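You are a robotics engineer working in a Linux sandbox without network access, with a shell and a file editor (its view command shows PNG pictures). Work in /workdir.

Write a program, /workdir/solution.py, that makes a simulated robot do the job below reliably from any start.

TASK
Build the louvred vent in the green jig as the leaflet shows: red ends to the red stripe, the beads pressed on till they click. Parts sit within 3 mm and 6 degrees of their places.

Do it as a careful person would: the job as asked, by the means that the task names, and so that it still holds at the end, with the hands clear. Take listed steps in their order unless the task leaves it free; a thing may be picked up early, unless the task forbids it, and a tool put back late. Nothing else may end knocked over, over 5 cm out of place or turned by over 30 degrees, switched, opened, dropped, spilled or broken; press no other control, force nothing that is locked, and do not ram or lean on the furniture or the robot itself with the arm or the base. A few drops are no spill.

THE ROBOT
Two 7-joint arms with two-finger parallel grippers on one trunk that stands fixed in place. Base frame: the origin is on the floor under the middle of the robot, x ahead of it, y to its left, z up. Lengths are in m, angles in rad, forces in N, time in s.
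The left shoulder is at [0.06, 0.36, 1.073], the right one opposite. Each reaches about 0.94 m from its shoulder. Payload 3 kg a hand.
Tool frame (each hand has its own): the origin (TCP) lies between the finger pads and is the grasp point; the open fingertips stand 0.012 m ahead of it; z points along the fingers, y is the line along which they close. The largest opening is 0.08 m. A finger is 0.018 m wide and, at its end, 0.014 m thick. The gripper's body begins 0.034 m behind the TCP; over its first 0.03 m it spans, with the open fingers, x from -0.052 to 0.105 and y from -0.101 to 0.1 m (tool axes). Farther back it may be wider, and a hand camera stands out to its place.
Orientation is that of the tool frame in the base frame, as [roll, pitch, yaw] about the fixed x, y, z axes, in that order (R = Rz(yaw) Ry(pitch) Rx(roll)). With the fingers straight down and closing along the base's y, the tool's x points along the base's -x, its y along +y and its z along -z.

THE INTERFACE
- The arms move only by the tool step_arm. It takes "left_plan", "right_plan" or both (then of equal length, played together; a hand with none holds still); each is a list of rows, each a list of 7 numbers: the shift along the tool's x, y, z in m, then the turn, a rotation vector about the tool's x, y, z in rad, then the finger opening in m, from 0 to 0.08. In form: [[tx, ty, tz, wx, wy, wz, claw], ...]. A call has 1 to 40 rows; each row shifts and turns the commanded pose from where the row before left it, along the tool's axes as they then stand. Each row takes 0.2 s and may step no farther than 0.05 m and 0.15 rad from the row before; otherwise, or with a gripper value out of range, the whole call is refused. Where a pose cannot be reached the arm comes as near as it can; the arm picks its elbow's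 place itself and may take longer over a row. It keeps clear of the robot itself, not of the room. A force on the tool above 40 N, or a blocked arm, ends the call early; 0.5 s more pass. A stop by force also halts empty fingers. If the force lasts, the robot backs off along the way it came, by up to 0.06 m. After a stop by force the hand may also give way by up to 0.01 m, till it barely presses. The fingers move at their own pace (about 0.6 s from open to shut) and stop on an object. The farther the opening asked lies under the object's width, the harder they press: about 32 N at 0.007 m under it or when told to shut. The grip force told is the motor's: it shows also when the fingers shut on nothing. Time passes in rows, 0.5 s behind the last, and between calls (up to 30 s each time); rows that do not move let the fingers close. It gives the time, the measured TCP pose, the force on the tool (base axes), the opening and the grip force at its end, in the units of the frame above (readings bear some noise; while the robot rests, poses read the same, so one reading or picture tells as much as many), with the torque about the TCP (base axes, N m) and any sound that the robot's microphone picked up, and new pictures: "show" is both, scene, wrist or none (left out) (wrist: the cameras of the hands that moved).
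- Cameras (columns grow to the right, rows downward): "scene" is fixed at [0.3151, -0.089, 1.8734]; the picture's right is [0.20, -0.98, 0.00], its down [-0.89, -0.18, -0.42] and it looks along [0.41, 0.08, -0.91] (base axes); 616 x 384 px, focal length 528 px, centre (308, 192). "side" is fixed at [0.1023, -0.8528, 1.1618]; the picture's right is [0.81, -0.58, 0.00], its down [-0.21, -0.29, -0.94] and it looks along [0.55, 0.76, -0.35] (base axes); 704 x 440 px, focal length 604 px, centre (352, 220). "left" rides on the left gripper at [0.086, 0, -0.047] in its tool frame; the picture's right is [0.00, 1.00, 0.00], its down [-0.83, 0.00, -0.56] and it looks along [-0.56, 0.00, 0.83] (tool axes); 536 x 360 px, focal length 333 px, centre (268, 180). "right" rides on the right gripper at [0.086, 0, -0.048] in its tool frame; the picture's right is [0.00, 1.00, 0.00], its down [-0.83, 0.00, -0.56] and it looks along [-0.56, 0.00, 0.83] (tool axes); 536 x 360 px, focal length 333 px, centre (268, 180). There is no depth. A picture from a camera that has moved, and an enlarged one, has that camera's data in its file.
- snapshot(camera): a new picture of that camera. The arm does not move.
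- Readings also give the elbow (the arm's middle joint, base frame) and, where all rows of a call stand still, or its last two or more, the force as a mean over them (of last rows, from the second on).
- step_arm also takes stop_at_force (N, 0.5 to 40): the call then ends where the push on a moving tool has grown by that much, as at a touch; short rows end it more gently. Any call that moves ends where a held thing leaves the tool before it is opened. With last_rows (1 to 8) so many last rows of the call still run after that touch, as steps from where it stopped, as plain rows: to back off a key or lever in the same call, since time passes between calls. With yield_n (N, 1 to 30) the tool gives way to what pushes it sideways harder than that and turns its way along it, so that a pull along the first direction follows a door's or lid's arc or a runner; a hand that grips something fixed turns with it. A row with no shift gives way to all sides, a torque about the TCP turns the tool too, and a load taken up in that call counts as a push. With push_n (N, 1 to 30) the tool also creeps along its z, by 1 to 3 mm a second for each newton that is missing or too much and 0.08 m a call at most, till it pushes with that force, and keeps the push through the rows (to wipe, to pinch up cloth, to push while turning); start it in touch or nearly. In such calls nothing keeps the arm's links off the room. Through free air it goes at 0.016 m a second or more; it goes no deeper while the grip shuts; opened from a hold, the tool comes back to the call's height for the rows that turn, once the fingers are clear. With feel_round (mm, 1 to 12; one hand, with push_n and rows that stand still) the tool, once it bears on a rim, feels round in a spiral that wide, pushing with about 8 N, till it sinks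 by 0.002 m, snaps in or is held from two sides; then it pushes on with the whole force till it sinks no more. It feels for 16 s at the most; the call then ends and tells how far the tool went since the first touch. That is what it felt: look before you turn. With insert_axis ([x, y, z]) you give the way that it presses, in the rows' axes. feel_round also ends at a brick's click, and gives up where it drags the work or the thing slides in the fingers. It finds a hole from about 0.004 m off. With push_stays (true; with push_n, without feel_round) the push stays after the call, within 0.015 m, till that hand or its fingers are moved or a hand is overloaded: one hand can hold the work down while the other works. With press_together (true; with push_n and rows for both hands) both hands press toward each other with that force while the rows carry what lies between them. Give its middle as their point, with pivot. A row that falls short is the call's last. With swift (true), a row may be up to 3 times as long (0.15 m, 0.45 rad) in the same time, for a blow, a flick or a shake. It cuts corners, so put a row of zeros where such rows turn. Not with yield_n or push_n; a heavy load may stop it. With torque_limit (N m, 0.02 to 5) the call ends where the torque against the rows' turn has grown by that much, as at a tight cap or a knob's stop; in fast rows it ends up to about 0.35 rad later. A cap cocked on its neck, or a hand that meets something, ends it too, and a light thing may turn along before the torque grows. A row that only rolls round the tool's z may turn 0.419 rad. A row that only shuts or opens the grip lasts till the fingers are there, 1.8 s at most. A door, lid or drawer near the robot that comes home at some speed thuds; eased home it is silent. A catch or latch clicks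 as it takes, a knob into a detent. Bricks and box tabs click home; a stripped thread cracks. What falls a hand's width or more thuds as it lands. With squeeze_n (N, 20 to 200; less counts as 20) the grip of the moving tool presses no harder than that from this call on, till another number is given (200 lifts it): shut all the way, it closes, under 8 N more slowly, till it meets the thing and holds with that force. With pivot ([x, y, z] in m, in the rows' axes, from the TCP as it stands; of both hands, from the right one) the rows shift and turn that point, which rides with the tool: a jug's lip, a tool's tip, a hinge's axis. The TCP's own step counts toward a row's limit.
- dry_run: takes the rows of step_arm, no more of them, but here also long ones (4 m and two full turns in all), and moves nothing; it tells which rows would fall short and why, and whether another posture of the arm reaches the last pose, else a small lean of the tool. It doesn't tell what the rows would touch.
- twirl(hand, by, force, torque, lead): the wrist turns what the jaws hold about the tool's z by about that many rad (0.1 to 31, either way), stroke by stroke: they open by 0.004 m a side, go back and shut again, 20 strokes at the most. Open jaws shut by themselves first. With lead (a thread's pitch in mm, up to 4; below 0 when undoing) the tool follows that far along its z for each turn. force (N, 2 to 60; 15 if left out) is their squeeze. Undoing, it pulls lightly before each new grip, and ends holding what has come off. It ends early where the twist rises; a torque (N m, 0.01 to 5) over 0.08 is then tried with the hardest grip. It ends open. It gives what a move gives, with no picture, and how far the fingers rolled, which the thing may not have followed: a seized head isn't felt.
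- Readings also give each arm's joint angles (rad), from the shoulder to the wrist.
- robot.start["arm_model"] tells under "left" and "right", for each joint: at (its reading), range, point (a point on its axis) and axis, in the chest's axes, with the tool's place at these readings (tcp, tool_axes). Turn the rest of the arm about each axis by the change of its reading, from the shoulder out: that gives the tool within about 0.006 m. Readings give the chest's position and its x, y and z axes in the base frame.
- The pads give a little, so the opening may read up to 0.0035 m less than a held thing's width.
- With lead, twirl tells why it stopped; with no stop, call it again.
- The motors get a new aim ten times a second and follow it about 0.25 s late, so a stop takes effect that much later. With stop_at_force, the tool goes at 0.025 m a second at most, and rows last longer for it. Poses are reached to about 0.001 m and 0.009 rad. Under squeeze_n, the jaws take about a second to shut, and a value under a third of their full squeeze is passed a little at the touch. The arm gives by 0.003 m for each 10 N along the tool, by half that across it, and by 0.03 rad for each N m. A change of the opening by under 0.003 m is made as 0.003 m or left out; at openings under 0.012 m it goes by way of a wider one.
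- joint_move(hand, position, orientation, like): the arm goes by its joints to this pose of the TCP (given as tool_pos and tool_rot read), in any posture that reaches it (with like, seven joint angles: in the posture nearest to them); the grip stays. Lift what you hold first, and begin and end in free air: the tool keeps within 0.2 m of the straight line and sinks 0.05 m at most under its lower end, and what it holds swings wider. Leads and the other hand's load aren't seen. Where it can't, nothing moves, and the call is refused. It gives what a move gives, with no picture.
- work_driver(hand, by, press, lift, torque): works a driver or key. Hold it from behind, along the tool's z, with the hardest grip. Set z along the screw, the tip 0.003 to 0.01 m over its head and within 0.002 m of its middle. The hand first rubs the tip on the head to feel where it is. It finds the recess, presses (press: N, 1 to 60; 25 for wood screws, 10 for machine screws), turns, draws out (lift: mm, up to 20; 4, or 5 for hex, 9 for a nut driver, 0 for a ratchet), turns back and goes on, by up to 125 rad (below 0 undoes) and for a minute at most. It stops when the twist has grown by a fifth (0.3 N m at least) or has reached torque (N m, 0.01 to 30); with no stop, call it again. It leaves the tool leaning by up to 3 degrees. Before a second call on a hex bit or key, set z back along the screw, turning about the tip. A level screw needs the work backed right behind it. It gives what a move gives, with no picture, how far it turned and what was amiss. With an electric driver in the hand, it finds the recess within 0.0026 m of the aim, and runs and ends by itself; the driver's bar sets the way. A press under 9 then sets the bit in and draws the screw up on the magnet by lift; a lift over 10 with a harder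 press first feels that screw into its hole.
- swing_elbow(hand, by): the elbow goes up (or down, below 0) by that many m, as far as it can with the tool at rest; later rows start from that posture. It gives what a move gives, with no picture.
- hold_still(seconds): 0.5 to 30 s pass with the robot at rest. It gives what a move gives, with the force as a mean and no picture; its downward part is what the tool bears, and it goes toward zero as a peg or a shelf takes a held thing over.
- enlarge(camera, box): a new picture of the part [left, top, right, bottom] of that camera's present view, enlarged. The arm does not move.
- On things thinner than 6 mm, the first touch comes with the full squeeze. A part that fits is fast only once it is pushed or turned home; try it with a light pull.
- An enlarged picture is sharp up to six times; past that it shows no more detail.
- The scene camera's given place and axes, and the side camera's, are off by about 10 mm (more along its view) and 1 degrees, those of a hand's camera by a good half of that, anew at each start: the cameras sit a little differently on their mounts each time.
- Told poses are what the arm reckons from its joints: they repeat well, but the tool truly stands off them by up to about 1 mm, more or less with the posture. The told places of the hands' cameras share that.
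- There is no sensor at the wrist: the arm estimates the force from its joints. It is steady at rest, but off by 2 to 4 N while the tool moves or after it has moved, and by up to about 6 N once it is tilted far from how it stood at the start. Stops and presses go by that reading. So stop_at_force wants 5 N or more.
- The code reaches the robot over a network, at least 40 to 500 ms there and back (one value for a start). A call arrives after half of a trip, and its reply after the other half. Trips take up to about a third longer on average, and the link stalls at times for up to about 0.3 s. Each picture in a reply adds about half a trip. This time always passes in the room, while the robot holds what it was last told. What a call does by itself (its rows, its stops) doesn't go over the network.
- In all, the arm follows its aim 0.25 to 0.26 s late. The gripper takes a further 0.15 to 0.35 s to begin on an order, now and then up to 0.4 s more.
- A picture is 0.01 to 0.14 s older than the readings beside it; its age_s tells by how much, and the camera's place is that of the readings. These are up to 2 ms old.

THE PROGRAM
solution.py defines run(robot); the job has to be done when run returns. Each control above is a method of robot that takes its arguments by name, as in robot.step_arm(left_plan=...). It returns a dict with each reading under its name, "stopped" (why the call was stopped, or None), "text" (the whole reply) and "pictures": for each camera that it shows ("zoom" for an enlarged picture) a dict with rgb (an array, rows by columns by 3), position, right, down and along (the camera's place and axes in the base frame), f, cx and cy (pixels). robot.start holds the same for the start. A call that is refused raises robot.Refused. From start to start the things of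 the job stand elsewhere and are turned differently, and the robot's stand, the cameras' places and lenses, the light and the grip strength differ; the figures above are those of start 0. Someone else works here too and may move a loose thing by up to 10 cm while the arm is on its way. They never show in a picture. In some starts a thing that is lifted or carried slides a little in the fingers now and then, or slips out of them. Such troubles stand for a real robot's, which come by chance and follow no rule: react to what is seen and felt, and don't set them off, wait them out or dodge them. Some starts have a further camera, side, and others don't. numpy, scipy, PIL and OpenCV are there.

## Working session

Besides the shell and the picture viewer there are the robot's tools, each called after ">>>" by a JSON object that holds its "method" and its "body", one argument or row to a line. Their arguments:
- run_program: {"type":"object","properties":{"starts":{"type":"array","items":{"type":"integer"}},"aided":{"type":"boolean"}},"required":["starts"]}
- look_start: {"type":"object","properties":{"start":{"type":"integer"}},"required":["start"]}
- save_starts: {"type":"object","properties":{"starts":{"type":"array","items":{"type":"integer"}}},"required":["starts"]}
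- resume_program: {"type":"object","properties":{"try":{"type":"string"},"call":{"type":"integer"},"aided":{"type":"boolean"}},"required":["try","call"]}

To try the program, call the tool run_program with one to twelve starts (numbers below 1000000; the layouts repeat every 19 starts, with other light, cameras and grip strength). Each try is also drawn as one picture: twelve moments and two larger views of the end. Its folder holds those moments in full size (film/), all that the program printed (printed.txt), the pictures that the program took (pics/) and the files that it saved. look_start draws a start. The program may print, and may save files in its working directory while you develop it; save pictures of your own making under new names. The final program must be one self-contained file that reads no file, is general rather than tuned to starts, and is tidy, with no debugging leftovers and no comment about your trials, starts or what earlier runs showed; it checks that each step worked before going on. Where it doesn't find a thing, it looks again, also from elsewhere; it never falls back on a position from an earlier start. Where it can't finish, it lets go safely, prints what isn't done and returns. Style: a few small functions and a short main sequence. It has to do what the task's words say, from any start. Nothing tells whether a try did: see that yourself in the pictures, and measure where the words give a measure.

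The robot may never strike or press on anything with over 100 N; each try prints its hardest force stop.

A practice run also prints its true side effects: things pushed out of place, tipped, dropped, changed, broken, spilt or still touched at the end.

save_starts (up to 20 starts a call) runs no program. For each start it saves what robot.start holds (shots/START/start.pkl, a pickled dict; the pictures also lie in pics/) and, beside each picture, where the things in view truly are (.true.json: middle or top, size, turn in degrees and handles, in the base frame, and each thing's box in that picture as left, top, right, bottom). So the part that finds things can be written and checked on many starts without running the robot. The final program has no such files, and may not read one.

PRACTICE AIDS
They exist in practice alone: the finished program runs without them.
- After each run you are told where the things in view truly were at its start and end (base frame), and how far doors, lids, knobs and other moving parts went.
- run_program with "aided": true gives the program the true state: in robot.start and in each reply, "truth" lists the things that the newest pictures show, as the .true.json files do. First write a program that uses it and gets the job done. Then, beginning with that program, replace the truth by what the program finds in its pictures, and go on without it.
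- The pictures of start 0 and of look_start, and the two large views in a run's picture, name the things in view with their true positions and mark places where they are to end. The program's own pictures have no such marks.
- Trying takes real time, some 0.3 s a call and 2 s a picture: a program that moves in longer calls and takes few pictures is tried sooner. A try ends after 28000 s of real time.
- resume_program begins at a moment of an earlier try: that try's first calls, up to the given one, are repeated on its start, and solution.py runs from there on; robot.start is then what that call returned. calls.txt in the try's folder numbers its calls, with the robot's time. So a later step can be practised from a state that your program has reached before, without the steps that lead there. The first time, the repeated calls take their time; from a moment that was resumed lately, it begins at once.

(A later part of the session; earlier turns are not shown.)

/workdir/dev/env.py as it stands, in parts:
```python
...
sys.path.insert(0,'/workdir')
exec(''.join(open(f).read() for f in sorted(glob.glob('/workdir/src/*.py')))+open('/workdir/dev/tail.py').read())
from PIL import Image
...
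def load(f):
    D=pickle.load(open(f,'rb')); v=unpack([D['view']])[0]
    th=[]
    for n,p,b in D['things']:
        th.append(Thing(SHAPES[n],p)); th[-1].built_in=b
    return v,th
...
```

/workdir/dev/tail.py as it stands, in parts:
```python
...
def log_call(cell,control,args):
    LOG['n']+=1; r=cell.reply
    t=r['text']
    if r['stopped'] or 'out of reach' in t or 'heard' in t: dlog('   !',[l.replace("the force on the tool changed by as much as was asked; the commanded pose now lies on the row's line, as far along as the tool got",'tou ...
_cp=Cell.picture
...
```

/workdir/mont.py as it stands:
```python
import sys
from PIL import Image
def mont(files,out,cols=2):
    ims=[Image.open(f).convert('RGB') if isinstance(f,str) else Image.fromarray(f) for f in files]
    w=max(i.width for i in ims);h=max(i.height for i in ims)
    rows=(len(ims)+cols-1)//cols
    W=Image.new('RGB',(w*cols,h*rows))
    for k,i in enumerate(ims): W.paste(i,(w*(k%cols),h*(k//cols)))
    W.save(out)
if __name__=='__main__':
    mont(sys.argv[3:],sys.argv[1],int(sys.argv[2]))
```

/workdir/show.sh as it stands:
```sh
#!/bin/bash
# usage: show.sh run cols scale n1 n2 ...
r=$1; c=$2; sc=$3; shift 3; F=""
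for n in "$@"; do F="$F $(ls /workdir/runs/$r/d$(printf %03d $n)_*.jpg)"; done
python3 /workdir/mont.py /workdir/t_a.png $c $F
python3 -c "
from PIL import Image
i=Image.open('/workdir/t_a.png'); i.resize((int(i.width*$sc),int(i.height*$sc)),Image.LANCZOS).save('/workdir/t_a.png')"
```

>>> {"method": "run_program", "body": {
  "starts": [19,23,24,33,35,37]
}}

```text
start 19: the program ran to its end; ended at 898 s after 413 calls; force stops 0; side effects: none; picture: runs/021_start19/film.png
truly, at the start (base frame, m): near stile middle [0.811, -0.19, 0.751], turned -170.0 degrees; far stile middle [0.755, -0.275, 0.751], turned 1.0 degrees; end rail middle [0.906, 0.091, 0.747], turned 36.0 degrees; end rail middle [0.81, 0.398, 0.747], turned -30.0 degrees; louvre slat middle [0.655, 0.455, 0.751], turned -90.0 degrees; louvre slat middle [0.655, 0.419, 0.751], turned -90.0 degrees; louvre slat middle [0.655, 0.383, 0.751], turned -90.0 degrees; louvre slat middle [0.655, 0.347, 0.751], turned -90.0 degrees; louvre slat middle [0.655, 0.311, 0.751], turned -90.0 degrees; louvre slat middle [0.655, 0.275, 0.751], turned -90.0 degrees; face bead middle [0.72, -0.322, 0.728], turned 0.0 degrees; face bead middle [0.788, -0.459, 0.728], turned 36.0 degrees
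truly, at the end (base frame, m): near stile middle [0.622, 0.05, 0.761], turned -90.0 degrees; far stile middle [0.798, 0.05, 0.761], turned -90.0 degrees; end rail middle [0.71, -0.084, 0.757], turned 90.0 degrees; end rail middle [0.71, 0.184, 0.757], turned -90.0 degrees; louvre slat middle [0.709, 0.141, 0.76], turned -90.0 degrees; louvre slat middle [0.71, 0.105, 0.76], turned -90.0 degrees; louvre slat middle [0.71, 0.069, 0.76], turned -90.0 degrees; louvre slat middle [0.711, 0.033, 0.76], turned -90.0 degrees; louvre slat middle [0.71, -0.003, 0.76], turned -90.0 degrees; louvre slat middle [0.71, -0.039, 0.76], turned -90.0 degrees; face bead middle [0.802, 0.05, 0.789], turned 90.0 degrees; face bead middle [0.618, 0.05, 0.789], turned 90.0 degrees
 short by 0.025 m and 0.0 rad)']
Trouble: the right hand falls short.
[341] parts 12 []
[341] pick right bead -62/-20/-/11 skew 0 open 60
[343]   seen 0.96 [-0.86 -0.07 -1.25 | 0.01 -0.03 -0.11]
[349]   measure 0.92 err [0.00 1.63 -0.05 | 0.21 0.12 -0.07] in hand [-0.32 -0.18 0.45 | -0.05 -0.12 -0.26]
[351]   sight err [-0.44 1.22 -0.99 | 0.30 0.12 -0.02] kept 30/30, 9/9
[352]   lined up [0.96 -0.20 0.56 | 0.03 0.02 -0.03]
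[353]    ! ['stopped in row 9 (right hand): touch']
[353]   started [1.11 -0.36 9.05 | -0.30 0.30 -0.04] [ 1.1  0.3 -2.1]
[354]   sight err [-0.63 1.27 -1.53 | 0.32 0.11 -0.02] kept 30/30, 9/9
[357]   measure 0.91 err [-0.42 1.65 -0.48 | 0.32 0.17 -0.09] in hand [0.58 -0.05 -0.16 | -0.03 -0.05 -0.03]
[359]   sight err [-0.74 1.33 -1.31 | 0.36 0.17 -0.04] kept 29/29, 9/9
[360]   lined up [1.06 0.07 -0.02 | 0.17 -0.21 -0.06]
[361]    ! ['stopped in row 9 (right hand): touch']
[361]   started [0.59 -0.79 9.14 | -0.11 0.19 -0.16] [ 0.4  0.  -1.9]
[362]   sight err [-0.80 1.02 -1.58 | 0.35 0.17 -0.00] kept 29/29, 9/9
[365]   measure 0.92 err [-0.82 1.66 -0.44 | 0.31 0.18 -0.07] in hand [-0.12 0.08 0.00 | -0.03 0.10 -0.04]
[367]   sight err [-0.73 1.57 -1.03 | 0.35 0.21 -0.08] kept 30/30, 9/9
[368]   lined up [0.69 0.79 -0.98 | 0.14 -0.00 0.30]
[369]    ! ['stopped in row 9 (right hand): touch']
[369]   started [0.06 -0.07 1.63 | 0.03 0.17 0.26] [2.2 0.4 1.4]
[370]   sight err [-0.84 1.15 -1.36 | 0.26 0.21 -0.05] kept 32/32, 9/9
[370]   in [-0.42 -0.23 1.72 | 0.06 0.08 0.24] short 0.0 [2.2 0.4 1.4]
[376]   inspect 0.84 [0.50 -0.09 0.43 | -0.30 0.41 -0.18]
[380]    ! ['heard: snap', 'stopped in row 18 (left hand): touch']
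[380]   pushed left from 1.5 to 1.8 [-2.1 -0.1  3.4]
[381] == step 11 t=825
[381] pick right bead -38/0/-/8 skew 0 open 60
[386]   seen 0.95 [-0.37 -0.56 -0.35 | 0.00 0.02 -0.00]
[392]   measure 0.87 err [1.05 2.06 -0.12 | 0.35 -0.01 0.19] in hand [0.07 0.25 -0.70 | 0.00 0.13 0.03]
[394]   sight err [1.04 2.26 -0.32 | 0.49 -0.02 0.26] kept 21/21, 4/4
[395]   lined up [0.17 0.02 -0.08 | -0.19 0.22 0.13]
[396]   started [0.69 -0.22 1.50 | -0.07 0.10 -0.09] [-0.5 -0.9  4.8]
[397]   sight err [1.09 2.12 -0.44 | 0.53 -0.03 0.25] kept 21/21, 4/4
[397]   in [0.48 -0.19 1.43 | -0.09 0.14 -0.10] short 0.0 [-0.5 -0.9  4.8]
[403]   inspect 0.83 [-0.06 -0.49 0.75 | -0.56 0.28 0.15]
[407]    ! ['heard: snap', 'stopped in row 16 (left hand): touch']
[407]   pushed left from 1.5 to 0.6 [-1.  -1.   1.3]
[408] == step 12 t=886
[413] END t=898

start 23: the program ran to its end; ended at 847 s after 392 calls; force stops 1, the hardest at 59 N; side effects: none; picture: runs/021_start23/film.png
truly, at the start (base frame, m): near stile middle [0.772, -0.287, 0.751], turned 4.0 degrees; far stile middle [0.711, -0.42, 0.751], turned -3.0 degrees; end rail middle [0.855, 0.039, 0.747], turned 19.0 degrees; end rail middle [0.686, 0.411, 0.747], turned -144.0 degrees; louvre slat middle [0.655, 0.305, 0.751], turned -90.0 degrees; louvre slat middle [0.655, 0.269, 0.751], turned -90.0 degrees; louvre slat middle [0.655, 0.233, 0.751], turned -90.0 degrees; louvre slat middle [0.655, 0.197, 0.751], turned -90.0 degrees; louvre slat middle [0.655, 0.161, 0.751], turned -90.0 degrees; louvre slat middle [0.655, 0.125, 0.751], turned -90.0 degrees; face bead middle [0.751, -0.611, 0.728], turned -56.0 degrees; face bead middle [0.701, -0.357, 0.728], turned -176.0 degrees
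truly, at the end (base frame, m): near stile middle [0.622, -0.099, 0.761], turned -90.0 degrees; far stile middle [0.798, -0.099, 0.761], turned -90.0 degrees; end rail middle [0.71, -0.234, 0.757], turned 90.0 degrees; end rail middle [0.71, 0.034, 0.757], turned -90.0 degrees; louvre slat middle [0.709, -0.009, 0.76], turned -90.0 degrees; louvre slat middle [0.712, -0.189, 0.76], turned -90.0 degrees; louvre slat middle [0.709, -0.045, 0.76], turned -90.0 degrees; louvre slat middle [0.71, -0.081, 0.76], turned -90.0 degrees; louvre slat middle [0.711, -0.117, 0.76], turned -90.0 degrees; louvre slat middle [0.711, -0.153, 0.76], turned -90.0 degrees; face bead middle [0.618, -0.099, 0.789], turned 90.0 degrees; face bead middle [0.802, -0.099, 0.789], turned -90.0 degrees
.32 0.34 -0.50 | -0.02 -0.04 -0.07] kept 15/15, 1/1
[323]    ! ['stops so far: 1, the hardest at 59 N', 'stopped in row 5 (right hand): touch']
[323]   in [1.50 -4.12 29.75 | -0.07 -0.15 -0.26] short 28.0 [-0.9 -1.4  1.2]
[327]    ! ['stops so far: 1, the hardest at 59 N', 'stopped in row 28 (right hand): touch']
[327]   pushed right from 30.2 to 0.3 [ 0.7 -1.1  0.6]
[332]   inspect 0.74 [0.36 -0.10 1.15 | 1.81 3.94 -1.81]
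[334]    ! ['stops so far: 1, the hardest at 59 N', 'stopped in row 17 (right hand): touch']
[334]   pushed right from 6.9 to 0.1 [ 1.  -1.4  1.5]
[339]   inspect 0.96 [-0.00 -0.67 -0.44 | 1.59 -0.05 -0.17]
[339] == step 10 t=731
[339] pick right bead -38/0/-/8 skew 0 open 60
[341]   seen 0.94 [-0.32 -0.44 -0.54 | -0.00 -0.03 -0.10]
[347]   measure 0.86 err [0.64 0.66 -0.10 | 0.15 -0.01 -0.13] in hand [-0.27 0.03 -0.20 | -0.01 -0.19 0.04]
[349]   sight err [0.59 1.24 -0.02 | 0.34 -0.01 -0.20] kept 20/20, 4/4
[350]   lined up [0.02 -0.63 -0.44 | -0.33 0.45 -0.03]
[351]   started [0.14 -1.00 0.28 | -0.09 0.27 -0.03] [ 0.2 -1.4  6. ]
[352]   sight err [0.53 1.32 -0.26 | 0.42 -0.01 -0.24] kept 20/20, 4/4
[352]   in [-0.01 -1.01 0.36 | -0.11 0.35 -0.00] short 0.0 [ 0.2 -1.4  6. ]
[359]   inspect 0.81 [0.16 -0.91 0.16 | 0.14 0.38 -0.05]
[361]    ! ['heard: snap', 'stops so far: 1, the hardest at 59 N', 'stopped in row 17 (right hand): touch']
[361]   pushed right from 1.2 to 1.7 [ 0.4 -2.1  1.8]
[362] == step 11 t=780
[362] pick right bead 38/0/+/8 skew 0 open 60
[364]   seen 0.94 [-0.07 -0.18 -0.57 | -0.00 0.03 0.00]
[370]   measure 0.86 err [0.49 1.44 -0.40 | 0.28 -0.02 0.07] in hand [0.26 -0.17 0.40 | 0.02 -0.03 -0.09]
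[372]   sight err [0.79 1.41 -0.21 | 0.40 -0.02 0.09] kept 20/20, 4/4
[373]   lined up [-0.11 0.35 -0.18 | -0.05 0.09 0.16]
[374]    ! ['stops so far: 1, the hardest at 59 N', 'stopped in row 9 (right hand): touch']
[374]   started [-0.10 -0.25 0.55 | -0.05 -0.02 0.16] [ 1.5 -0.1  0.6]
[375]   sight err [1.04 1.10 -0.43 | 0.43 -0.04 0.07] kept 20/20, 4/4
[375]   in [0.31 -0.49 0.48 | -0.02 -0.06 0.17] short 0.0 [ 1.5 -0.1  0.6]
[381]   inspect 0.76 [0.05 0.26 0.75 | 0.37 -0.02 0.32]
[383]    ! ['stops so far: 1, the hardest at 59 N', 'stopped in row 16 (right hand): touch']
[383]   pushed right from 0.8 to 1.2 [ 1.1 -0.1  4.7]
[386]    ! ['heard: snap', 'stops so far: 1, the hardest at 59 N', 'stopped in row 17 (right hand): touch']
[386]   pushed right from 0.8 to -0.0 [ 0.5 -0.9  4.9]
[387] == step 12 t=834
[392] END t=846

start 24: the program ran to its end; ended at 811 s after 418 calls; force stops 0; side effects: none; picture: runs/021_start24/film.png
truly, at the start (base frame, m): near stile middle [0.7, -0.295, 0.751], turned 1.0 degrees; far stile middle [0.69, -0.354, 0.751], turned 179.0 degrees; end rail middle [0.852, -0.008, 0.747], turned -1.0 degrees; end rail middle [0.856, 0.311, 0.747], turned 34.0 degrees; louvre slat middle [0.655, 0.355, 0.751], turned -90.0 degrees; louvre slat middle [0.655, 0.319, 0.751], turned -90.0 degrees; louvre slat middle [0.655, 0.283, 0.751], turned -90.0 degrees; louvre slat middle [0.655, 0.247, 0.751], turned -90.0 degrees; louvre slat middle [0.655, 0.211, 0.751], turned -90.0 degrees; louvre slat middle [0.655, 0.175, 0.751], turned -90.0 degrees; face bead middle [0.755, -0.414, 0.728], turned 5.0 degrees; face bead middle [0.716, -0.523, 0.728], turned -19.0 degrees
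truly, at the end (base frame, m): near stile middle [0.622, -0.049, 0.761], turned -90.0 degrees; far stile middle [0.798, -0.049, 0.761], turned -90.0 degrees; end rail middle [0.709, -0.184, 0.757], turned 90.0 degrees; end rail middle [0.71, 0.084, 0.757], turned 90.0 degrees; louvre slat middle [0.709, 0.041, 0.76], turned -90.0 degrees; louvre slat middle [0.71, 0.005, 0.76], turned -90.0 degrees; louvre slat middle [0.71, -0.031, 0.76], turned -90.0 degrees; louvre slat middle [0.709, -0.067, 0.76], turned -90.0 degrees; louvre slat middle [0.709, -0.103, 0.76], turned -90.0 degrees; louvre slat middle [0.71, -0.139, 0.76], turned -90.0 degrees; face bead middle [0.802, -0.049, 0.789], turned 90.0 degrees; face bead middle [0.618, -0.049, 0.789], turned 90.0 degrees
: touch']
[332]   pushed right from 17.5 to 1.8 [ 1.5 -1.5  0. ]
[337]   inspect 0.97 [0.01 -1.55 -1.91 | 1.94 -0.36 0.08]
[337] == step 9 t=650
[337] pick right slat -25/-10/-/27 skew 0 open 34
[339]   seen 0.96 [1.11 1.02 -0.01 | 0.06 0.03 0.06]
[346]   measure 0.81 err [-0.01 -0.02 -0.45 | 0.03 0.05 -0.09] in hand [-0.18 -0.34 0.14 | -0.25 -0.03 -0.01]
[348]   sight err [0.09 0.09 -0.36 | 0.05 0.01 -0.03] kept 17/17, 2/2
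[349]   lined up [-0.39 -0.34 -1.20 | 0.19 -0.20 0.10]
[350]   started [-0.60 -3.96 43.25 | 0.18 -0.40 0.12] [2.  0.6 2.8]
[351]   sight err [0.45 0.36 -0.49 | 0.11 -0.06 -0.06] kept 14/14, 1/1
[352]   in [0.30 -3.36 32.51 | 0.23 -0.38 -0.14] short 30.0 [-0.2 -4.9  9. ]
[356]    ! ['stopped in row 27 (right hand): touch']
[356]   pushed right from 33.2 to 1.5 [ 2.1 -0.8  2.7]
[361]   inspect 0.97 [0.00 -1.87 -2.34 | 2.00 -0.20 -0.09]
[361] == step 10 t=700
[361] pick right bead -38/-10/-/10 skew 0 open 60
[364]   seen 0.96 [-0.21 0.37 -0.31 | 0.01 -0.01 0.05]
[371]   measure 0.89 err [0.68 1.22 0.60 | 0.01 0.21 -0.10] in hand [-0.28 -0.16 -0.92 | 0.00 0.24 0.09]
[373]   sight err [0.53 1.75 0.73 | 0.15 0.25 -0.12] kept 25/25, 4/4
[374]   lined up [0.81 0.13 0.05 | 0.00 -0.21 0.02]
[375]   started [0.08 -0.16 0.64 | 0.00 -0.04 0.02] [-0.1  0.8  5.3]
[376]   sight err [0.46 1.66 0.44 | 0.24 0.29 -0.13] kept 25/25, 4/4
[376]   in [-0.26 -0.14 0.58 | 0.02 0.05 0.06] short 0.0 [-0.1  0.8  5.3]
[382]   inspect 0.73 [0.82 -0.10 0.30 | -1.16 0.41 -0.09]
[384]    ! ['stopped in row 16 (right hand): touch']
[384]   pushed right from 1.4 to 3.7 [1.7 0.7 4. ]
[388]    ! ['heard: snap', 'stopped in row 20 (right hand): touch']
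[388]   pushed right from 1.4 to 2.4 [-1.1 -0.1  4.9]
[389] == step 11 t=755
[389] pick right bead 38/0/+/8 skew 0 open 60
[392]   seen 0.95 [0.35 -0.74 0.02 | -0.00 0.06 0.04]
[398]   measure 0.88 err [2.03 1.50 -0.05 | 0.41 -0.01 0.21] in hand [0.48 -0.23 -0.51 | 0.01 -0.20 0.08]
[400]   sight err [1.57 1.84 0.05 | 0.49 -0.05 0.18] kept 22/22, 4/4
[401]   lined up [-0.25 -0.98 -1.17 | 0.04 -0.41 0.24]
[402]   started [-0.60 -0.18 0.50 | 0.04 -0.75 0.24] [-0.1  0.   9.2]
[403]   sight err [1.59 1.75 -0.41 | 0.62 -0.07 0.21] kept 22/22, 4/4
[403]   in [-0.14 -0.13 0.56 | 0.04 -0.89 0.20] short 0.0 [-0.1  0.   9.2]
[409]   inspect 0.82 [-0.91 0.08 0.64 | -1.41 -0.19 0.35]
[411]    ! ['heard: snap', 'stopped in row 14 (right hand): touch']
[411]   pushed right from 1.1 to 1.3 [1.9 1.2 1.8]
[413] == step 12 t=800
[418] END t=811

start 33: the program ran to its end; ended at 489 s after 243 calls; force stops 1, the hardest at 67 N; side effects: none; picture: runs/021_start33/film.png
truly, at the start (base frame, m): near stile middle [0.677, -0.233, 0.751], turned -4.0 degrees; far stile middle [0.713, -0.293, 0.751], turned -175.0 degrees; end rail middle [0.889, 0.088, 0.747], turned -23.0 degrees; end rail middle [0.928, 0.34, 0.747], turned -9.0 degrees; louvre slat middle [0.655, 0.405, 0.751], turned -90.0 degrees; louvre slat middle [0.655, 0.369, 0.751], turned -90.0 degrees; louvre slat middle [0.655, 0.333, 0.751], turned -90.0 degrees; louvre slat middle [0.655, 0.297, 0.751], turned -90.0 degrees; louvre slat middle [0.655, 0.261, 0.751], turned -90.0 degrees; louvre slat middle [0.655, 0.225, 0.751], turned -90.0 degrees; face bead middle [0.69, -0.375, 0.728], turned 3.0 degrees; face bead middle [0.76, -0.533, 0.728], turned 10.0 degrees
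truly, at the end (base frame, m): near stile middle [0.622, 0.0, 0.761], turned -90.0 degrees; far stile middle [0.798, -0.004, 0.766], turned -90.0 degrees; end rail middle [0.887, 0.095, 0.739], turned -30.0 degrees; end rail middle [0.709, 0.132, 0.757], turned -91.0 degrees; louvre slat middle [0.655, 0.405, 0.751], turned -90.0 degrees; louvre slat middle [0.655, 0.369, 0.751], turned -90.0 degrees; louvre slat middle [0.655, 0.333, 0.751], turned -90.0 degrees; louvre slat middle [0.655, 0.297, 0.751], turned -90.0 degrees; louvre slat middle [0.655, 0.261, 0.751], turned -90.0 degrees; louvre slat middle [0.655, 0.225, 0.751], turned -90.0 degrees; face bead middle [0.69, -0.375, 0.728], turned 3.0 degrees; face bead middle [0.76, -0.533, 0.728], turned 10.0 degrees
70 -0.23 | 0.12 0.13 -0.02] kept 17/17, 2/2
[126]   in [-0.12 -0.07 -0.77 | -0.11 -0.03 -0.10] short 0.0 [-0.9 -0.1  0.9]
[132]   inspect 0.96 [-0.12 0.57 -1.25 | 2.26 -0.08 0.02]
[132] == step 3 t=234
[132] pick left end rail 50/-30/+/20 skew 36 open 58
[135]   seen 0.94 [0.90 -1.23 -0.09 | -0.06 -0.03 0.17]
Trouble: the left hand missed the end rail.
[160] parts 12 [('end rail', '[886.2 94.2 728.9 | -89.77 -0.16 60.55]')]
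Trouble: no end rail is in sight and in reach.
[178] parts 12 [('end rail', '[718.5 152.0 745.9 | -0.01 -0.04 0.31]')]
[178] pick left end rail 38/10/+/28 skew 30 open 56
[180]   seen 0.73 [-4.99 6.34 0.92 | -0.14 0.21 -0.34]
[183]    ! ['stopped in row 9 (left hand): touch']
[184]    ! ['stops so far: 1, the hardest at 67 N', 'stopped in row 1 (left hand): the force on the tool passed its limit at 67 N (the readings are from after the stop); the commanded pose is now the measured one']
Trouble: the left hand missed the end rail.
[205] parts 12 [('end rail', '[725.3 163.2 760.6 | -38.36 -4.95 2.31]')]
[205] pick left end rail 38/10/+/28 skew 0 open 44
[207]   seen 0.45 [1.46 0.91 -0.08 | -0.01 0.01 -1.22]
Trouble: the end rail is no longer where it was.
[230] parts 12 [('end rail', '[888.8 95.9 739.4 | -65.50 0.04 60.26]')]
Trouble: no end rail is in sight and in reach.
[236]    ! ['left hand out of reach, approached as far as the arm can: row 8 (row 8: joint 1 at its end (1 is at the shoulder); short by 0.036 m and 0.035 rad)', 'stops so far: 1, the hardest at 67 N']
[237]    ! ['left hand out of reach, approached as far as the arm can: row 1 (row 1: joint 1 at its end (1 is at the shoulder); short by 0.033 m and 0.035 rad)', 'stops so far: 1, the hardest at 67 N']
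[238]    ! ['left hand out of reach, approached as far as the arm can: row 1 (row 1: joint 1 at its end (1 is at the shoulder); short by 0.029 m and 0.035 rad)', 'stops so far: 1, the hardest at 67 N']
Trouble: the left hand falls short.
[238] TROUBLE Traceback (most recent call last):
  File "solution.py", line 1408, in run
    persist(cell,build_in,*STEPS[k])
    ~~~~~~~^^^^^^^^^^^^^^^^^^^^^^^^^
  File "solution.py", line 1320, in persist
    raise Trouble("the same step went wrong again and again")
<run_path>.Trouble: the same step went wrong again and again

[241]    ! ['left hand out of reach, approached as far as the arm can: row 4 (row 4: joint 1 at its end (1 is at the shoulder); short by 0.004 m and 0.0 rad)', 'stops so far: 1, the hardest at 67 N']
[243] END t=488

start 35: the program ran to its end; ended at 405 s after 223 calls; force stops 0; side effects: none; picture: runs/021_start35/film.png
truly, at the start (base frame, m): near stile middle [0.877, -0.251, 0.751], turned -10.0 degrees; far stile middle [0.709, -0.322, 0.751], turned 2.0 degrees; end rail middle [0.915, 0.125, 0.747], turned -16.0 degrees; end rail middle [0.838, 0.317, 0.747], turned -19.0 degrees; louvre slat middle [0.655, 0.405, 0.751], turned -90.0 degrees; louvre slat middle [0.655, 0.369, 0.751], turned -90.0 degrees; louvre slat middle [0.655, 0.333, 0.751], turned -90.0 degrees; louvre slat middle [0.655, 0.297, 0.751], turned -90.0 degrees; louvre slat middle [0.655, 0.261, 0.751], turned -90.0 degrees; louvre slat middle [0.655, 0.225, 0.751], turned -90.0 degrees; face bead middle [0.778, -0.384, 0.728], turned 4.0 degrees; face bead middle [0.818, -0.503, 0.728], turned -11.0 degrees
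truly, at the end (base frame, m): near stile middle [0.622, 0.001, 0.761], turned -90.0 degrees; far stile middle [0.798, -0.001, 0.761], turned -90.0 degrees; end rail middle [0.941, 0.118, 0.73], turned 164.0 degrees; end rail middle [0.709, 0.134, 0.757], turned -91.0 degrees; louvre slat middle [0.655, 0.405, 0.751], turned -90.0 degrees; louvre slat middle [0.655, 0.369, 0.751], turned -90.0 degrees; louvre slat middle [0.655, 0.333, 0.751], turned -90.0 degrees; louvre slat middle [0.655, 0.297, 0.751], turned -90.0 degrees; louvre slat middle [0.655, 0.261, 0.751], turned -90.0 degrees; louvre slat middle [0.655, 0.225, 0.751], turned -90.0 degrees; face bead middle [0.778, -0.384, 0.728], turned 4.0 degrees; face bead middle [0.818, -0.503, 0.728], turned -11.0 degrees
left hand out of reach, approached as far as the arm can: row 1 (row 1: joint 1 at its end (1 is at the shoulder); short by 0.007 m and 0.0 rad)']
[185] parts 12 [('end rail', '[940.3 117.7 730.0 | 89.99 -0.08 74.41]')]
Trouble: no end rail is in sight and in reach.
[191]    ! ['left hand out of reach, approached as far as the arm can: row 9 (row 9: joint 1 at its end (1 is at the shoulder); short by 0.017 m and 0.017 rad)']
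[192]    ! ['left hand out of reach, approached as far as the arm can: row 1 (row 1: joint 1 at its end (1 is at the shoulder); short by 0.016 m and 0.017 rad)']
[193]    ! ['left hand out of reach, approached as far as the arm can: row 1 (row 1: joint 1 at its end (1 is at the shoulder); short by 0.013 m and 0.017 rad)']
Trouble: the left hand falls short.
[196]    ! ['left hand out of reach, approached as far as the arm can: row 5 (row 5: joint 1 at its end (1 is at the shoulder); short by 0.004 m and 0.0 rad)']
[203]    ! ['left hand out of reach, approached as far as the arm can: row 8 (row 8: joint 1 at its end (1 is at the shoulder); short by 0.029 m and 0.035 rad)']
[204]    ! ['left hand out of reach, approached as far as the arm can: row 1 (row 1: joint 1 at its end (1 is at the shoulder); short by 0.027 m and 0.035 rad)']
[205]    ! ['left hand out of reach, approached as far as the arm can: row 1 (row 1: joint 1 at its end (1 is at the shoulder); short by 0.023 m and 0.035 rad)']
Trouble: the left hand falls short.
[215]    ! ['left hand out of reach, approached as far as the arm can: row 8 (row 8: joint 1 at its end (1 is at the shoulder); short by 0.034 m and 0.035 rad)']
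[216]    ! ['left hand out of reach, approached as far as the arm can: row 1 (row 1: joint 1 at its end (1 is at the shoulder); short by 0.034 m and 0.035 rad)']
[217]    ! ['left hand out of reach, approached as far as the arm can: row 1 (row 1: joint 1 at its end (1 is at the shoulder); short by 0.031 m and 0.035 rad)']
Trouble: the left hand falls short.
[217] TROUBLE Traceback (most recent call last):
  File "solution.py", line 1408, in run
    persist(cell,build_in,*STEPS[k])
    ~~~~~~~^^^^^^^^^^^^^^^^^^^^^^^^^
  File "solution.py", line 1320, in persist
    raise Trouble("the same step went wrong again and again")
<run_path>.Trouble: the same step went wrong again and again

[220]    ! ['left hand out of reach, approached as far as the arm can: row 4 (row 4: joint 1 at its end (1 is at the shoulder); short by 0.004 m and 0.0 rad)']
[223] END t=405

start 37: the program ran to its end; ended at 855 s after 401 calls; force stops 0; side effects: none; picture: runs/021_start37/film.png
truly, at the start (base frame, m): near stile middle [0.834, -0.148, 0.751], turned 13.0 degrees; far stile middle [0.821, -0.287, 0.751], turned -6.0 degrees; end rail middle [0.788, 0.381, 0.747], turned 11.0 degrees; end rail middle [0.923, 0.401, 0.747], turned 149.0 degrees; louvre slat middle [0.655, 0.455, 0.751], turned -90.0 degrees; louvre slat middle [0.655, 0.419, 0.751], turned -90.0 degrees; louvre slat middle [0.655, 0.383, 0.751], turned -90.0 degrees; louvre slat middle [0.655, 0.347, 0.751], turned -90.0 degrees; louvre slat middle [0.655, 0.311, 0.751], turned -90.0 degrees; louvre slat middle [0.655, 0.275, 0.751], turned -90.0 degrees; face bead middle [0.741, -0.511, 0.728], turned -9.0 degrees; face bead middle [0.722, -0.392, 0.728], turned -6.0 degrees
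truly, at the end (base frame, m): near stile middle [0.622, 0.051, 0.761], turned -90.0 degrees; far stile middle [0.798, 0.05, 0.761], turned -90.0 degrees; end rail middle [0.71, -0.084, 0.757], turned 90.0 degrees; end rail middle [0.709, 0.184, 0.757], turned 90.0 degrees; louvre slat middle [0.71, 0.141, 0.76], turned -90.0 degrees; louvre slat middle [0.71, 0.105, 0.76], turned -90.0 degrees; louvre slat middle [0.71, 0.069, 0.76], turned -90.0 degrees; louvre slat middle [0.709, 0.033, 0.76], turned -90.0 degrees; louvre slat middle [0.71, -0.003, 0.76], turned -90.0 degrees; louvre slat middle [0.71, -0.039, 0.76], turned -90.0 degrees; face bead middle [0.618, 0.051, 0.789], turned 90.0 degrees; face bead middle [0.802, 0.05, 0.789], turned 90.0 degrees
stopped in row 28 (right hand): touch']
[313]   pushed right from 33.2 to 1.1 [-1.2 -2.3  0.2]
[318]   inspect 0.97 [0.00 -0.29 -0.17 | 0.17 -0.06 0.02]
[318] == step 10 t=681
[318] pick right bead 62/20/+/11 skew 0 open 60
[320]   seen 0.96 [0.02 0.14 -0.07 | 0.01 0.05 0.01]
[326]   measure 0.87 err [-0.29 0.58 1.02 | -0.07 -0.09 -0.02] in hand [0.88 0.01 0.26 | -0.01 -0.07 -0.26]
[328]   sight err [0.17 1.00 0.55 | 0.04 -0.00 -0.02] kept 25/25, 6/6
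[329]   lined up [-1.21 -0.65 -0.45 | 0.20 -0.11 0.28]
[330]   started [-0.59 -0.42 0.83 | 0.25 -0.22 0.26] [ 1.1 -1.3  5.4]
[331]   sight err [0.18 1.02 0.21 | 0.07 0.00 -0.03] kept 28/28, 8/8
[331]   in [-0.32 -0.46 0.96 | 0.26 -0.25 0.27] short 0.0 [ 1.1 -1.3  5.4]
[337]   inspect 0.93 [-0.28 -0.20 1.01 | 0.30 -0.41 -0.06]
[341]    ! ['stopped in row 16 (left hand): touch']
[341]   pushed left from 2.1 to 3.5 [ 0.2 -0.3  1.8]
[344]    ! ['heard: snap', 'stopped in row 21 (left hand): touch']
[344]   pushed left from 2.1 to 2.4 [ 0.1 -0.4  1. ]
[346] == step 11 t=744
[346] pick right bead 38/0/+/8 skew 0 open 60
[351]   seen 0.94 [0.00 -0.09 -0.52 | 0.00 0.00 0.05]
[357]   measure 0.86 err [0.51 2.10 -0.38 | 0.28 -0.05 0.08] in hand [1.39 0.05 -0.28 | 0.01 0.13 0.09]
[360]   sight err [0.58 2.29 -0.60 | 0.50 -0.06 0.09] kept 20/20, 4/4
[361]   lined up [-0.39 -0.06 0.15 | -0.08 0.26 0.22]
[362]   started [-0.35 -0.06 1.42 | -0.08 -0.08 0.22] [-1.4 -3.4  6.1]
[363]   sight err [0.75 2.10 -0.58 | 0.62 -0.06 0.07] kept 20/20, 4/4
[363]   in [-0.10 -0.26 1.05 | -0.07 -0.20 0.23] short 0.0 [-1.4 -3.4  6.1]
[366]    ! ['right hand out of reach, approached as far as the arm can: row 15 (row 15: joint 1 at its end (1 is at the shoulder); short by 0.005 m and 0.105 rad)']
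[367]    ! ['right hand out of reach, approached as far as the arm can: row 1 (row 1: joint 1 at its end (1 is at the shoulder); short by 0.004 m and 0.087 rad)']
[368]    ! ['right hand out of reach, approached as far as the arm can: row 1 (row 1: joint 1 at its end (1 is at the shoulder); short by 0.004 m and 0.052 rad)']
Trouble: the right hand falls short.
[372]    ! ['right hand out of reach, approached as far as the arm can: row 4 (row 4: joint 1 at its end (1 is at the shoulder); short by 0.004 m and 0.0 rad)']
[388] parts 12 []
[392]   inspect 0.96 [-0.32 0.34 -0.02 | 1.78 -0.26 0.30]
[394]    ! ['heard: snap', 'stopped in row 16 (left hand): touch']
[394]   pushed left from 0.7 to 1.2 [-1.5  0.3 -0.5]
[395] == step 12 t=843
[401] END t=855
```

```bash
cd /workdir; python3 - <<'E'
s=open('dev/tail.py').read()
s=s.replace("'right joints allow'))","'right joints allow','stops so far'))").replace("l.replace(\"the force on the tool changed","l.replace('out of reach, approached as far as the arm can','OOR').replace(' (1 is at the shoulder)','').replace(\"the force on the tool changed")
open('dev/tail.py','w').write(s)
E
cat > lg.sh <<'E'
#!/bin/bash
# usage: lg.sh run from to
awk -v a=$2 -v b=$3 '{ if (match($0,/^\[[0-9]+\]/)) n=substr($0,2,RLENGTH-2)+0; if (n>=a && n<=b) print }' /workdir/runs/$1/printed.txt | sed "s/out of reach, approached as far as the arm can/OOR/; s/ (1 is at the shoulder)//; s/'stops so far[^']*', //" | cut -c1-220
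E
chmod +x lg.sh; for s in 19 23 24 37; do echo == $s; grep -n -i 'trouble\|out of reach\|passed its limit\|parts' runs/021_start$s/printed.txt | sed "s/out of reach, approached as far as the arm can/OOR/; s/ (1 is at the shoulder)//" | cut -c1-200; done; ./lg.sh 021_start35 125 175
```

```text
== 19
1:[46] parts 12 []
126:[315]    ! ['right hand OOR: row 1 (row 1: joint 1 at its end; short by 0.009 m and 0.0 rad)']
127:[316]    ! ['right hand OOR: row 1 (row 1: joint 1 at its end; short by 0.025 m and 0.0 rad)']
128:[317]    ! ['right hand OOR: row 1 (row 1: joint 1 at its end; short by 0.025 m and 0.0 rad)']
129:Trouble: the right hand falls short.
130:[341] parts 12 []
== 23
1:[46] parts 12 []
63:[184]    ! ['stops so far: 1, the hardest at 59 N', 'stopped in row 2 (right hand): the force on the tool passed its limit at 59 N (the readings are from after the stop); the commanded pose is now 
64:Trouble: the right hand was stopped: stopped in row 2 (right hand): the force on the tool passed its limit at 59 N (the readings are from after the stop); the commanded pose is now the measured one
66:[210] parts 12 []
== 24
1:[45] parts 12 []
44:Trouble: the end rail is not in its place.
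45:[149] parts 12 []
48:Trouble: the end rail is no longer where it was.
49:[171] parts 12 []
52:Trouble: the end rail is no longer where it was.
53:[195] parts 12 []
== 37
1:[48] parts 12 []
101:[263]    ! ['right hand OOR: row 16 (row 16: joint 1 at its end; short by 0.003 m and 0.087 rad)']
102:[264]    ! ['right hand OOR: row 1 (row 1: joint 1 at its end; short by 0.004 m and 0.087 rad)']
103:[265]    ! ['right hand OOR: row 1 (row 1: joint 1 at its end; short by 0.004 m and 0.087 rad)']
104:Trouble: the right hand falls short.
105:[269]    ! ['right hand OOR: row 2 (row 2: joint 1 at its end; short by 0.003 m and 0.0 rad)']
106:[270]    ! ['right hand OOR: row 1 (row 1: joint 1 at its end; short by 0.016 m and 0.0 rad)']
107:[286] parts 12 []
144:[366]    ! ['right hand OOR: row 15 (row 15: joint 1 at its end; short by 0.005 m and 0.105 rad)']
145:[367]    ! ['right hand OOR: row 1 (row 1: joint 1 at its end; short by 0.004 m and 0.087 rad)']
146:[368]    ! ['right hand OOR: row 1 (row 1: joint 1 at its end; short by 0.004 m and 0.052 rad)']
147:Trouble: the right hand falls short.
148:[372]    ! ['right hand OOR: row 4 (row 4: joint 1 at its end; short by 0.004 m and 0.0 rad)']
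149:[388] parts 12 []
[135] parts 12 [('end rail', '[712.1 133.2 747.0 | -0.12 0.14 -0.86]')]
[139]   inspect 0.96 [3.06 -0.01 -1.43 | 1.27 0.06 -0.31]
[139] == step 3 t=251
[139] pick left end rail 38/10/+/28 skew 43 open 61
[141]   seen 0.89 [0.27 -0.54 -1.58 | 0.06 0.02 0.28]
Trouble: the left hand missed the end rail.
[164] parts 12 [('end rail', '[928.5 120.1 747.0 | 0.04 0.06 75.18]')]
Trouble: no end rail is in sight and in reach.
[174]    ! ['left hand OOR: row 1 (row 1: joint 1 at its end; short by 0.007 m and 0.0 rad)']
```

```bash
cd /workdir; ./lg.sh 021_start35 100 135; echo; ./lg.sh 021_start23 160 186; echo; ./lg.sh 021_start24 105 215; echo;  ./lg.sh 021_start19 305 316; ./lg.sh 021_start37 255 264; python3 - <<'E'
import pickle
s=pickle.load(open('/workdir/shots/0/start.pkl','rb'))
for k,v in s['arm_model']['right'].items(): print(k,v)
E
```

```text
[103]   measure 0.90 err [1.37 -1.00 0.18 | -0.06 0.03 -0.05] in hand [0.66 -0.01 -0.02 | -0.06 0.46 0.03]
[105]   sight err [0.89 -1.07 0.46 | 0.04 0.13 -0.04] kept 18/18, 4/4
[106]   lined up [-0.65 0.66 0.55 | -0.07 0.25 0.10]
[107]   started [-0.52 -0.30 39.74 | -0.18 0.10 -0.24] [-1.1  0.5  0.1]
[108]   sight err [0.71 -0.45 0.63 | 0.11 0.22 0.02] kept 14/14, 2/2
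[109]   in [0.80 0.01 -0.39 | -0.07 0.17 -0.12] short 0.0 [-0.9  0.4  0.1]
[116]   inspect 0.81 [0.77 10.87 -5.56 | -7.84 -2.66 0.47]
Trouble: the end rail is not in its place.
[135] parts 12 [('end rail', '[712.1 133.2 747.0 | -0.12 0.14 -0.86]')]

[160]   seen 0.86 [1.76 0.40 -0.07 | 0.04 0.05 0.09]
[165] hand over -62/-10/-/27 50/0/+/20
[168]   measure 0.83 err [-1.24 1.96 0.74 | 0.20 -0.01 0.11] in hand [2.02 -1.33 -12.24 | -0.36 8.10 -0.24]
[177]   measure 0.80 err [-0.02 0.52 -0.52 | 0.09 0.02 0.04] in hand [-6.05 0.64 4.73 | -0.12 -11.19 -0.26]
[181]   sight err [0.68 1.09 -0.28 | 0.17 -0.08 0.11] kept 6/6, 1/1
[184]    ! ['stopped in row 2 (right hand): the force on the tool passed its limit at 59 N (the readings are from after the stop); the commanded pose is now the measured one']
Trouble: the right hand was stopped: stopped in row 2 (right hand): the force on the tool passed its limit at 59 N (the readings are from after the stop); the commanded pose is now the measured one.

[105]   inspect 0.96 [-0.19 -0.08 -0.89 | 0.13 -0.04 0.07]
[105] == step 3 t=212
[105] pick left end rail 62/40/+/30 skew 32 open 37
[107]   seen 0.93 [-1.58 -1.26 -1.94 | -0.04 0.06 0.05]
[113]   measure 0.75 err [0.55 0.48 -1.43 | 0.02 0.06 0.02] in hand [0.69 -0.29 0.38 | -0.03 -0.05 -0.07]
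[116]   sight err [0.34 0.82 -1.58 | 0.06 0.06 -0.05] kept 9/12, 2/4
[117]   lined up [0.76 1.12 -0.93 | 0.18 -0.23 -0.03]
[118]   started [0.59 1.35 38.63 | 0.16 -0.29 -0.03] [ 1.2 -1.8 -0.4]
[119]   sight err [0.63 0.31 -1.30 | -0.00 0.03 -0.11] kept 8/9, 2/2
[120]   in [-0.34 1.45 2.34 | 0.22 0.35 0.20] short 0.0 [-0.5 -0.6  8. ]
[127]   inspect 0.89 [-0.50 1.72 21.30 | 0.54 19.05 0.56]
Trouble: the end rail is not in its place.
[149] parts 12 []
[149] pick right end rail 25/0/+/17 skew 0 open 44
[151]   seen 0.94 [-12.28 -0.62 0.11 | 0.00 -0.10 0.08]
Trouble: the end rail is no longer where it was.
[171] parts 12 []
[171] pick right end rail 25/0/+/17 skew 0 open 44
[173]   seen 0.91 [-12.35 -0.52 -0.06 | -0.11 0.09 0.08]
Trouble: the end rail is no longer where it was.
[195] parts 12 []
[195] pick right end rail 25/0/+/17 skew 0 open 44
[197]   seen 0.84 [0.05 -0.45 -0.18 | -0.00 -0.02 0.03]
[204]   measure 0.92 err [-0.09 0.22 -0.20 | 0.03 -0.07 0.02] in hand [-12.20 -0.46 -0.35 | -0.08 -0.32 0.19]
[206]   sight err [0.20 0.16 -0.24 | 0.03 -0.14 -0.07] kept 21/21, 4/4
[207]   lined up [-0.33 -0.22 0.78 | -0.18 0.14 0.16]
[208]   started [-0.09 -0.55 40.02 | -0.42 0.05 0.21] [ 1.7 -0.8  1. ]
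[209]   sight err [0.22 0.13 -0.08 | 0.06 -0.23 -0.16] kept 17/17, 2/2
[210]   in [-0.33 -0.49 -0.29 | -0.30 0.03 0.23] short 0.0 [1.2 0.1 2.7]

[306]   inspect 0.97 [0.00 -0.92 -0.72 | 1.21 -0.20 0.06]
[306] == step 10 t=669
[306] pick right bead -62/-20/-/11 skew 0 open 60
[308]   seen 0.96 [0.13 -0.46 -0.54 | 0.00 0.01 0.02]
[314]   measure 0.92 err [0.18 1.29 -0.21 | 0.24 0.08 0.01] in hand [-0.21 0.14 1.62 | -0.02 -0.50 -0.12]
[315]    ! ['right hand OOR: row 1 (row 1: joint 1 at its end; short by 0.009 m and 0.0 rad)']
[316]    ! ['right hand OOR: row 1 (row 1: joint 1 at its end; short by 0.025 m and 0.0 rad)']
[255]   in [0.16 -3.65 32.56 | 0.25 -0.27 -0.30] short 28.0 [ 0.1 -9.1  4.2]
[261]    ! ['stopped in row 29 (right hand): touch']
[261]   pushed right from 33.1 to 0.3 [-0.2 -2.6 -0.5]
[263]    ! ['right hand OOR: row 16 (row 16: joint 1 at its end; short by 0.003 m and 0.087 rad)']
[264]    ! ['right hand OOR: row 1 (row 1: joint 1 at its end; short by 0.004 m and 0.087 rad)']
at [-0.50632, -0.3735, 0.00209, 2.49425, 0.00227, 1.02241, -0.5051]
range [[-2.86234, 2.86234], [-1.72788, 1.72788], [-2.86234, 2.86234], [0.10472, 3.03687], [-2.86234, 2.86234], [-0.57596, 3.12414], [-3.64774, 2.07694]]
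point [[0.06, -0.36, 0.0], [0.06, -0.36, 0.0], [-0.0408, -0.3041, 0.2942], [0.0264, -0.3412, 0.3243], [0.3507, -0.5204, 0.1939], [0.3507, -0.5204, 0.1939], [0.4276, -0.5628, 0.0868]]
axis [[0.0, 0.0, 1.0], [0.485, 0.8745, 0.0], [-0.3191, 0.177, 0.9311], [0.4833, 0.8754, -0.0007], [0.7461, -0.4124, -0.5227], [0.4844, 0.8748, 0.0012], [-0.0008, 0.0019, -1.0]]
slides [False, False, False, False, False, False, False]
tcp [0.4275, -0.5626, -0.0132]
tool_axes [[-1.0, 0.0007, 0.0008], [0.0007, 1.0, 0.0019], [-0.0008, 0.0019, -1.0]]
```

```bash
cd /workdir; ./lg.sh 021_start23 130 186; ls runs/021_start23 | grep jpg | sed -n 22,40p | tr '\n' ' '; sed -n 158,186p runs/021_start23/calls.txt | tr '\n' ';'
```

```text
[132]   inspect 0.96 [-0.86 1.16 -2.10 | -0.24 0.70 0.63]
[132] == step 4 t=274
[132] pick left slat -25/-20/-/28 skew 0 open 26
[135]   seen 0.91 [-0.14 0.23 -0.15 | 0.07 0.00 0.14]
[141]   measure 0.86 err [-1.62 -0.34 -2.14 | -0.07 0.03 -0.02] in hand [1.95 -0.01 -1.28 | 0.15 0.14 -0.21]
[143]   sight err [-1.80 0.25 -1.74 | -0.00 0.00 0.09] kept 27/28, 2/2
[144]   lined up [0.52 -0.66 -0.20 | 0.25 -0.03 -0.17]
[145]   started [0.62 -0.43 44.23 | -0.20 -0.11 -0.08] [ 0.4 -2.   0.3]
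[146]   sight err [-1.73 0.53 -1.46 | 0.05 0.05 0.16] kept 25/25, 1/1
[147]   in [1.06 -0.24 11.89 | -0.12 -0.06 -0.08] short 14.0 [ 2.5 -1.6  0.9]
[152]    ! ['stopped in row 19 (right hand): touch']
[152]   pushed right from 12.0 to 0.1 [ 0.1 -1.4  0.8]
[157]   inspect 0.86 [0.00 0.34 0.58 | 1.19 -0.33 0.09]
[157] == step 5 t=331
[157] pick left slat -62/-10/-/27 skew 0 open 26
[160]   seen 0.86 [1.76 0.40 -0.07 | 0.04 0.05 0.09]
[165] hand over -62/-10/-/27 50/0/+/20
[168]   measure 0.83 err [-1.24 1.96 0.74 | 0.20 -0.01 0.11] in hand [2.02 -1.33 -12.24 | -0.36 8.10 -0.24]
[177]   measure 0.80 err [-0.02 0.52 -0.52 | 0.09 0.02 0.04] in hand [-6.05 0.64 4.73 | -0.12 -11.19 -0.26]
[181]   sight err [0.68 1.09 -0.28 | 0.17 -0.08 0.11] kept 6/6, 1/1
[184]    ! ['stopped in row 2 (right hand): the force on the tool passed its limit at 59 N (the readings are from after the stop); the commanded pose is now the measured one']
Trouble: the right hand was stopped: stopped in row 2 (right hand): the force on the tool passed its limit at 59 N (the readings are from after the stop); the commanded pose is now the measured one.
d022_measure.jpg d023_sight.jpg d024_sight.jpg d025_inspect.jpg d026_pick.jpg d027_measure.jpg d028_measure.jpg d029_sight.jpg d030_survey.jpg d031_survey.jpg d032_survey.jpg d033_survey.jpg d034_survey.jpg d035_survey.jpg d036_pick.jpg d037_measure.jpg d038_sight.jpg d039_sight.jpg d040_inspect.jpg 158 336.8 s step_arm;159 340.2 s step_arm;160 340.5 s snapshot;161 342.0 s step_arm;162 343.2 s step_arm;163 345.8 s step_arm;164 347.2 s step_arm;165 349.2 s step_arm;166 353.7 s step_arm;167 354.9 s step_arm;168 355.2 s snapshot;169 361.2 s step_arm;170 364.1 s step_arm;171 366.5 s step_arm;172 367.9 s step_arm;173 369.3 s step_arm;174 371.9 s step_arm;175 376.1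 s step_arm;176 380.5 s step_arm;177 380.8 s snapshot;178 382.8 s step_arm;179 384.0 s step_arm;180 385.2 s step_arm;181 385.5 s snapshot;182 387.0 s step_arm;183 388.2 s step_arm;184 389.4 s step_arm;185 391.2 s hold_still;186 392.6 s step_arm;
```

```bash
cd /workdir; ./show.sh 021_start23 2 0.7 27 28 29 30
```

```text
(no output)
```

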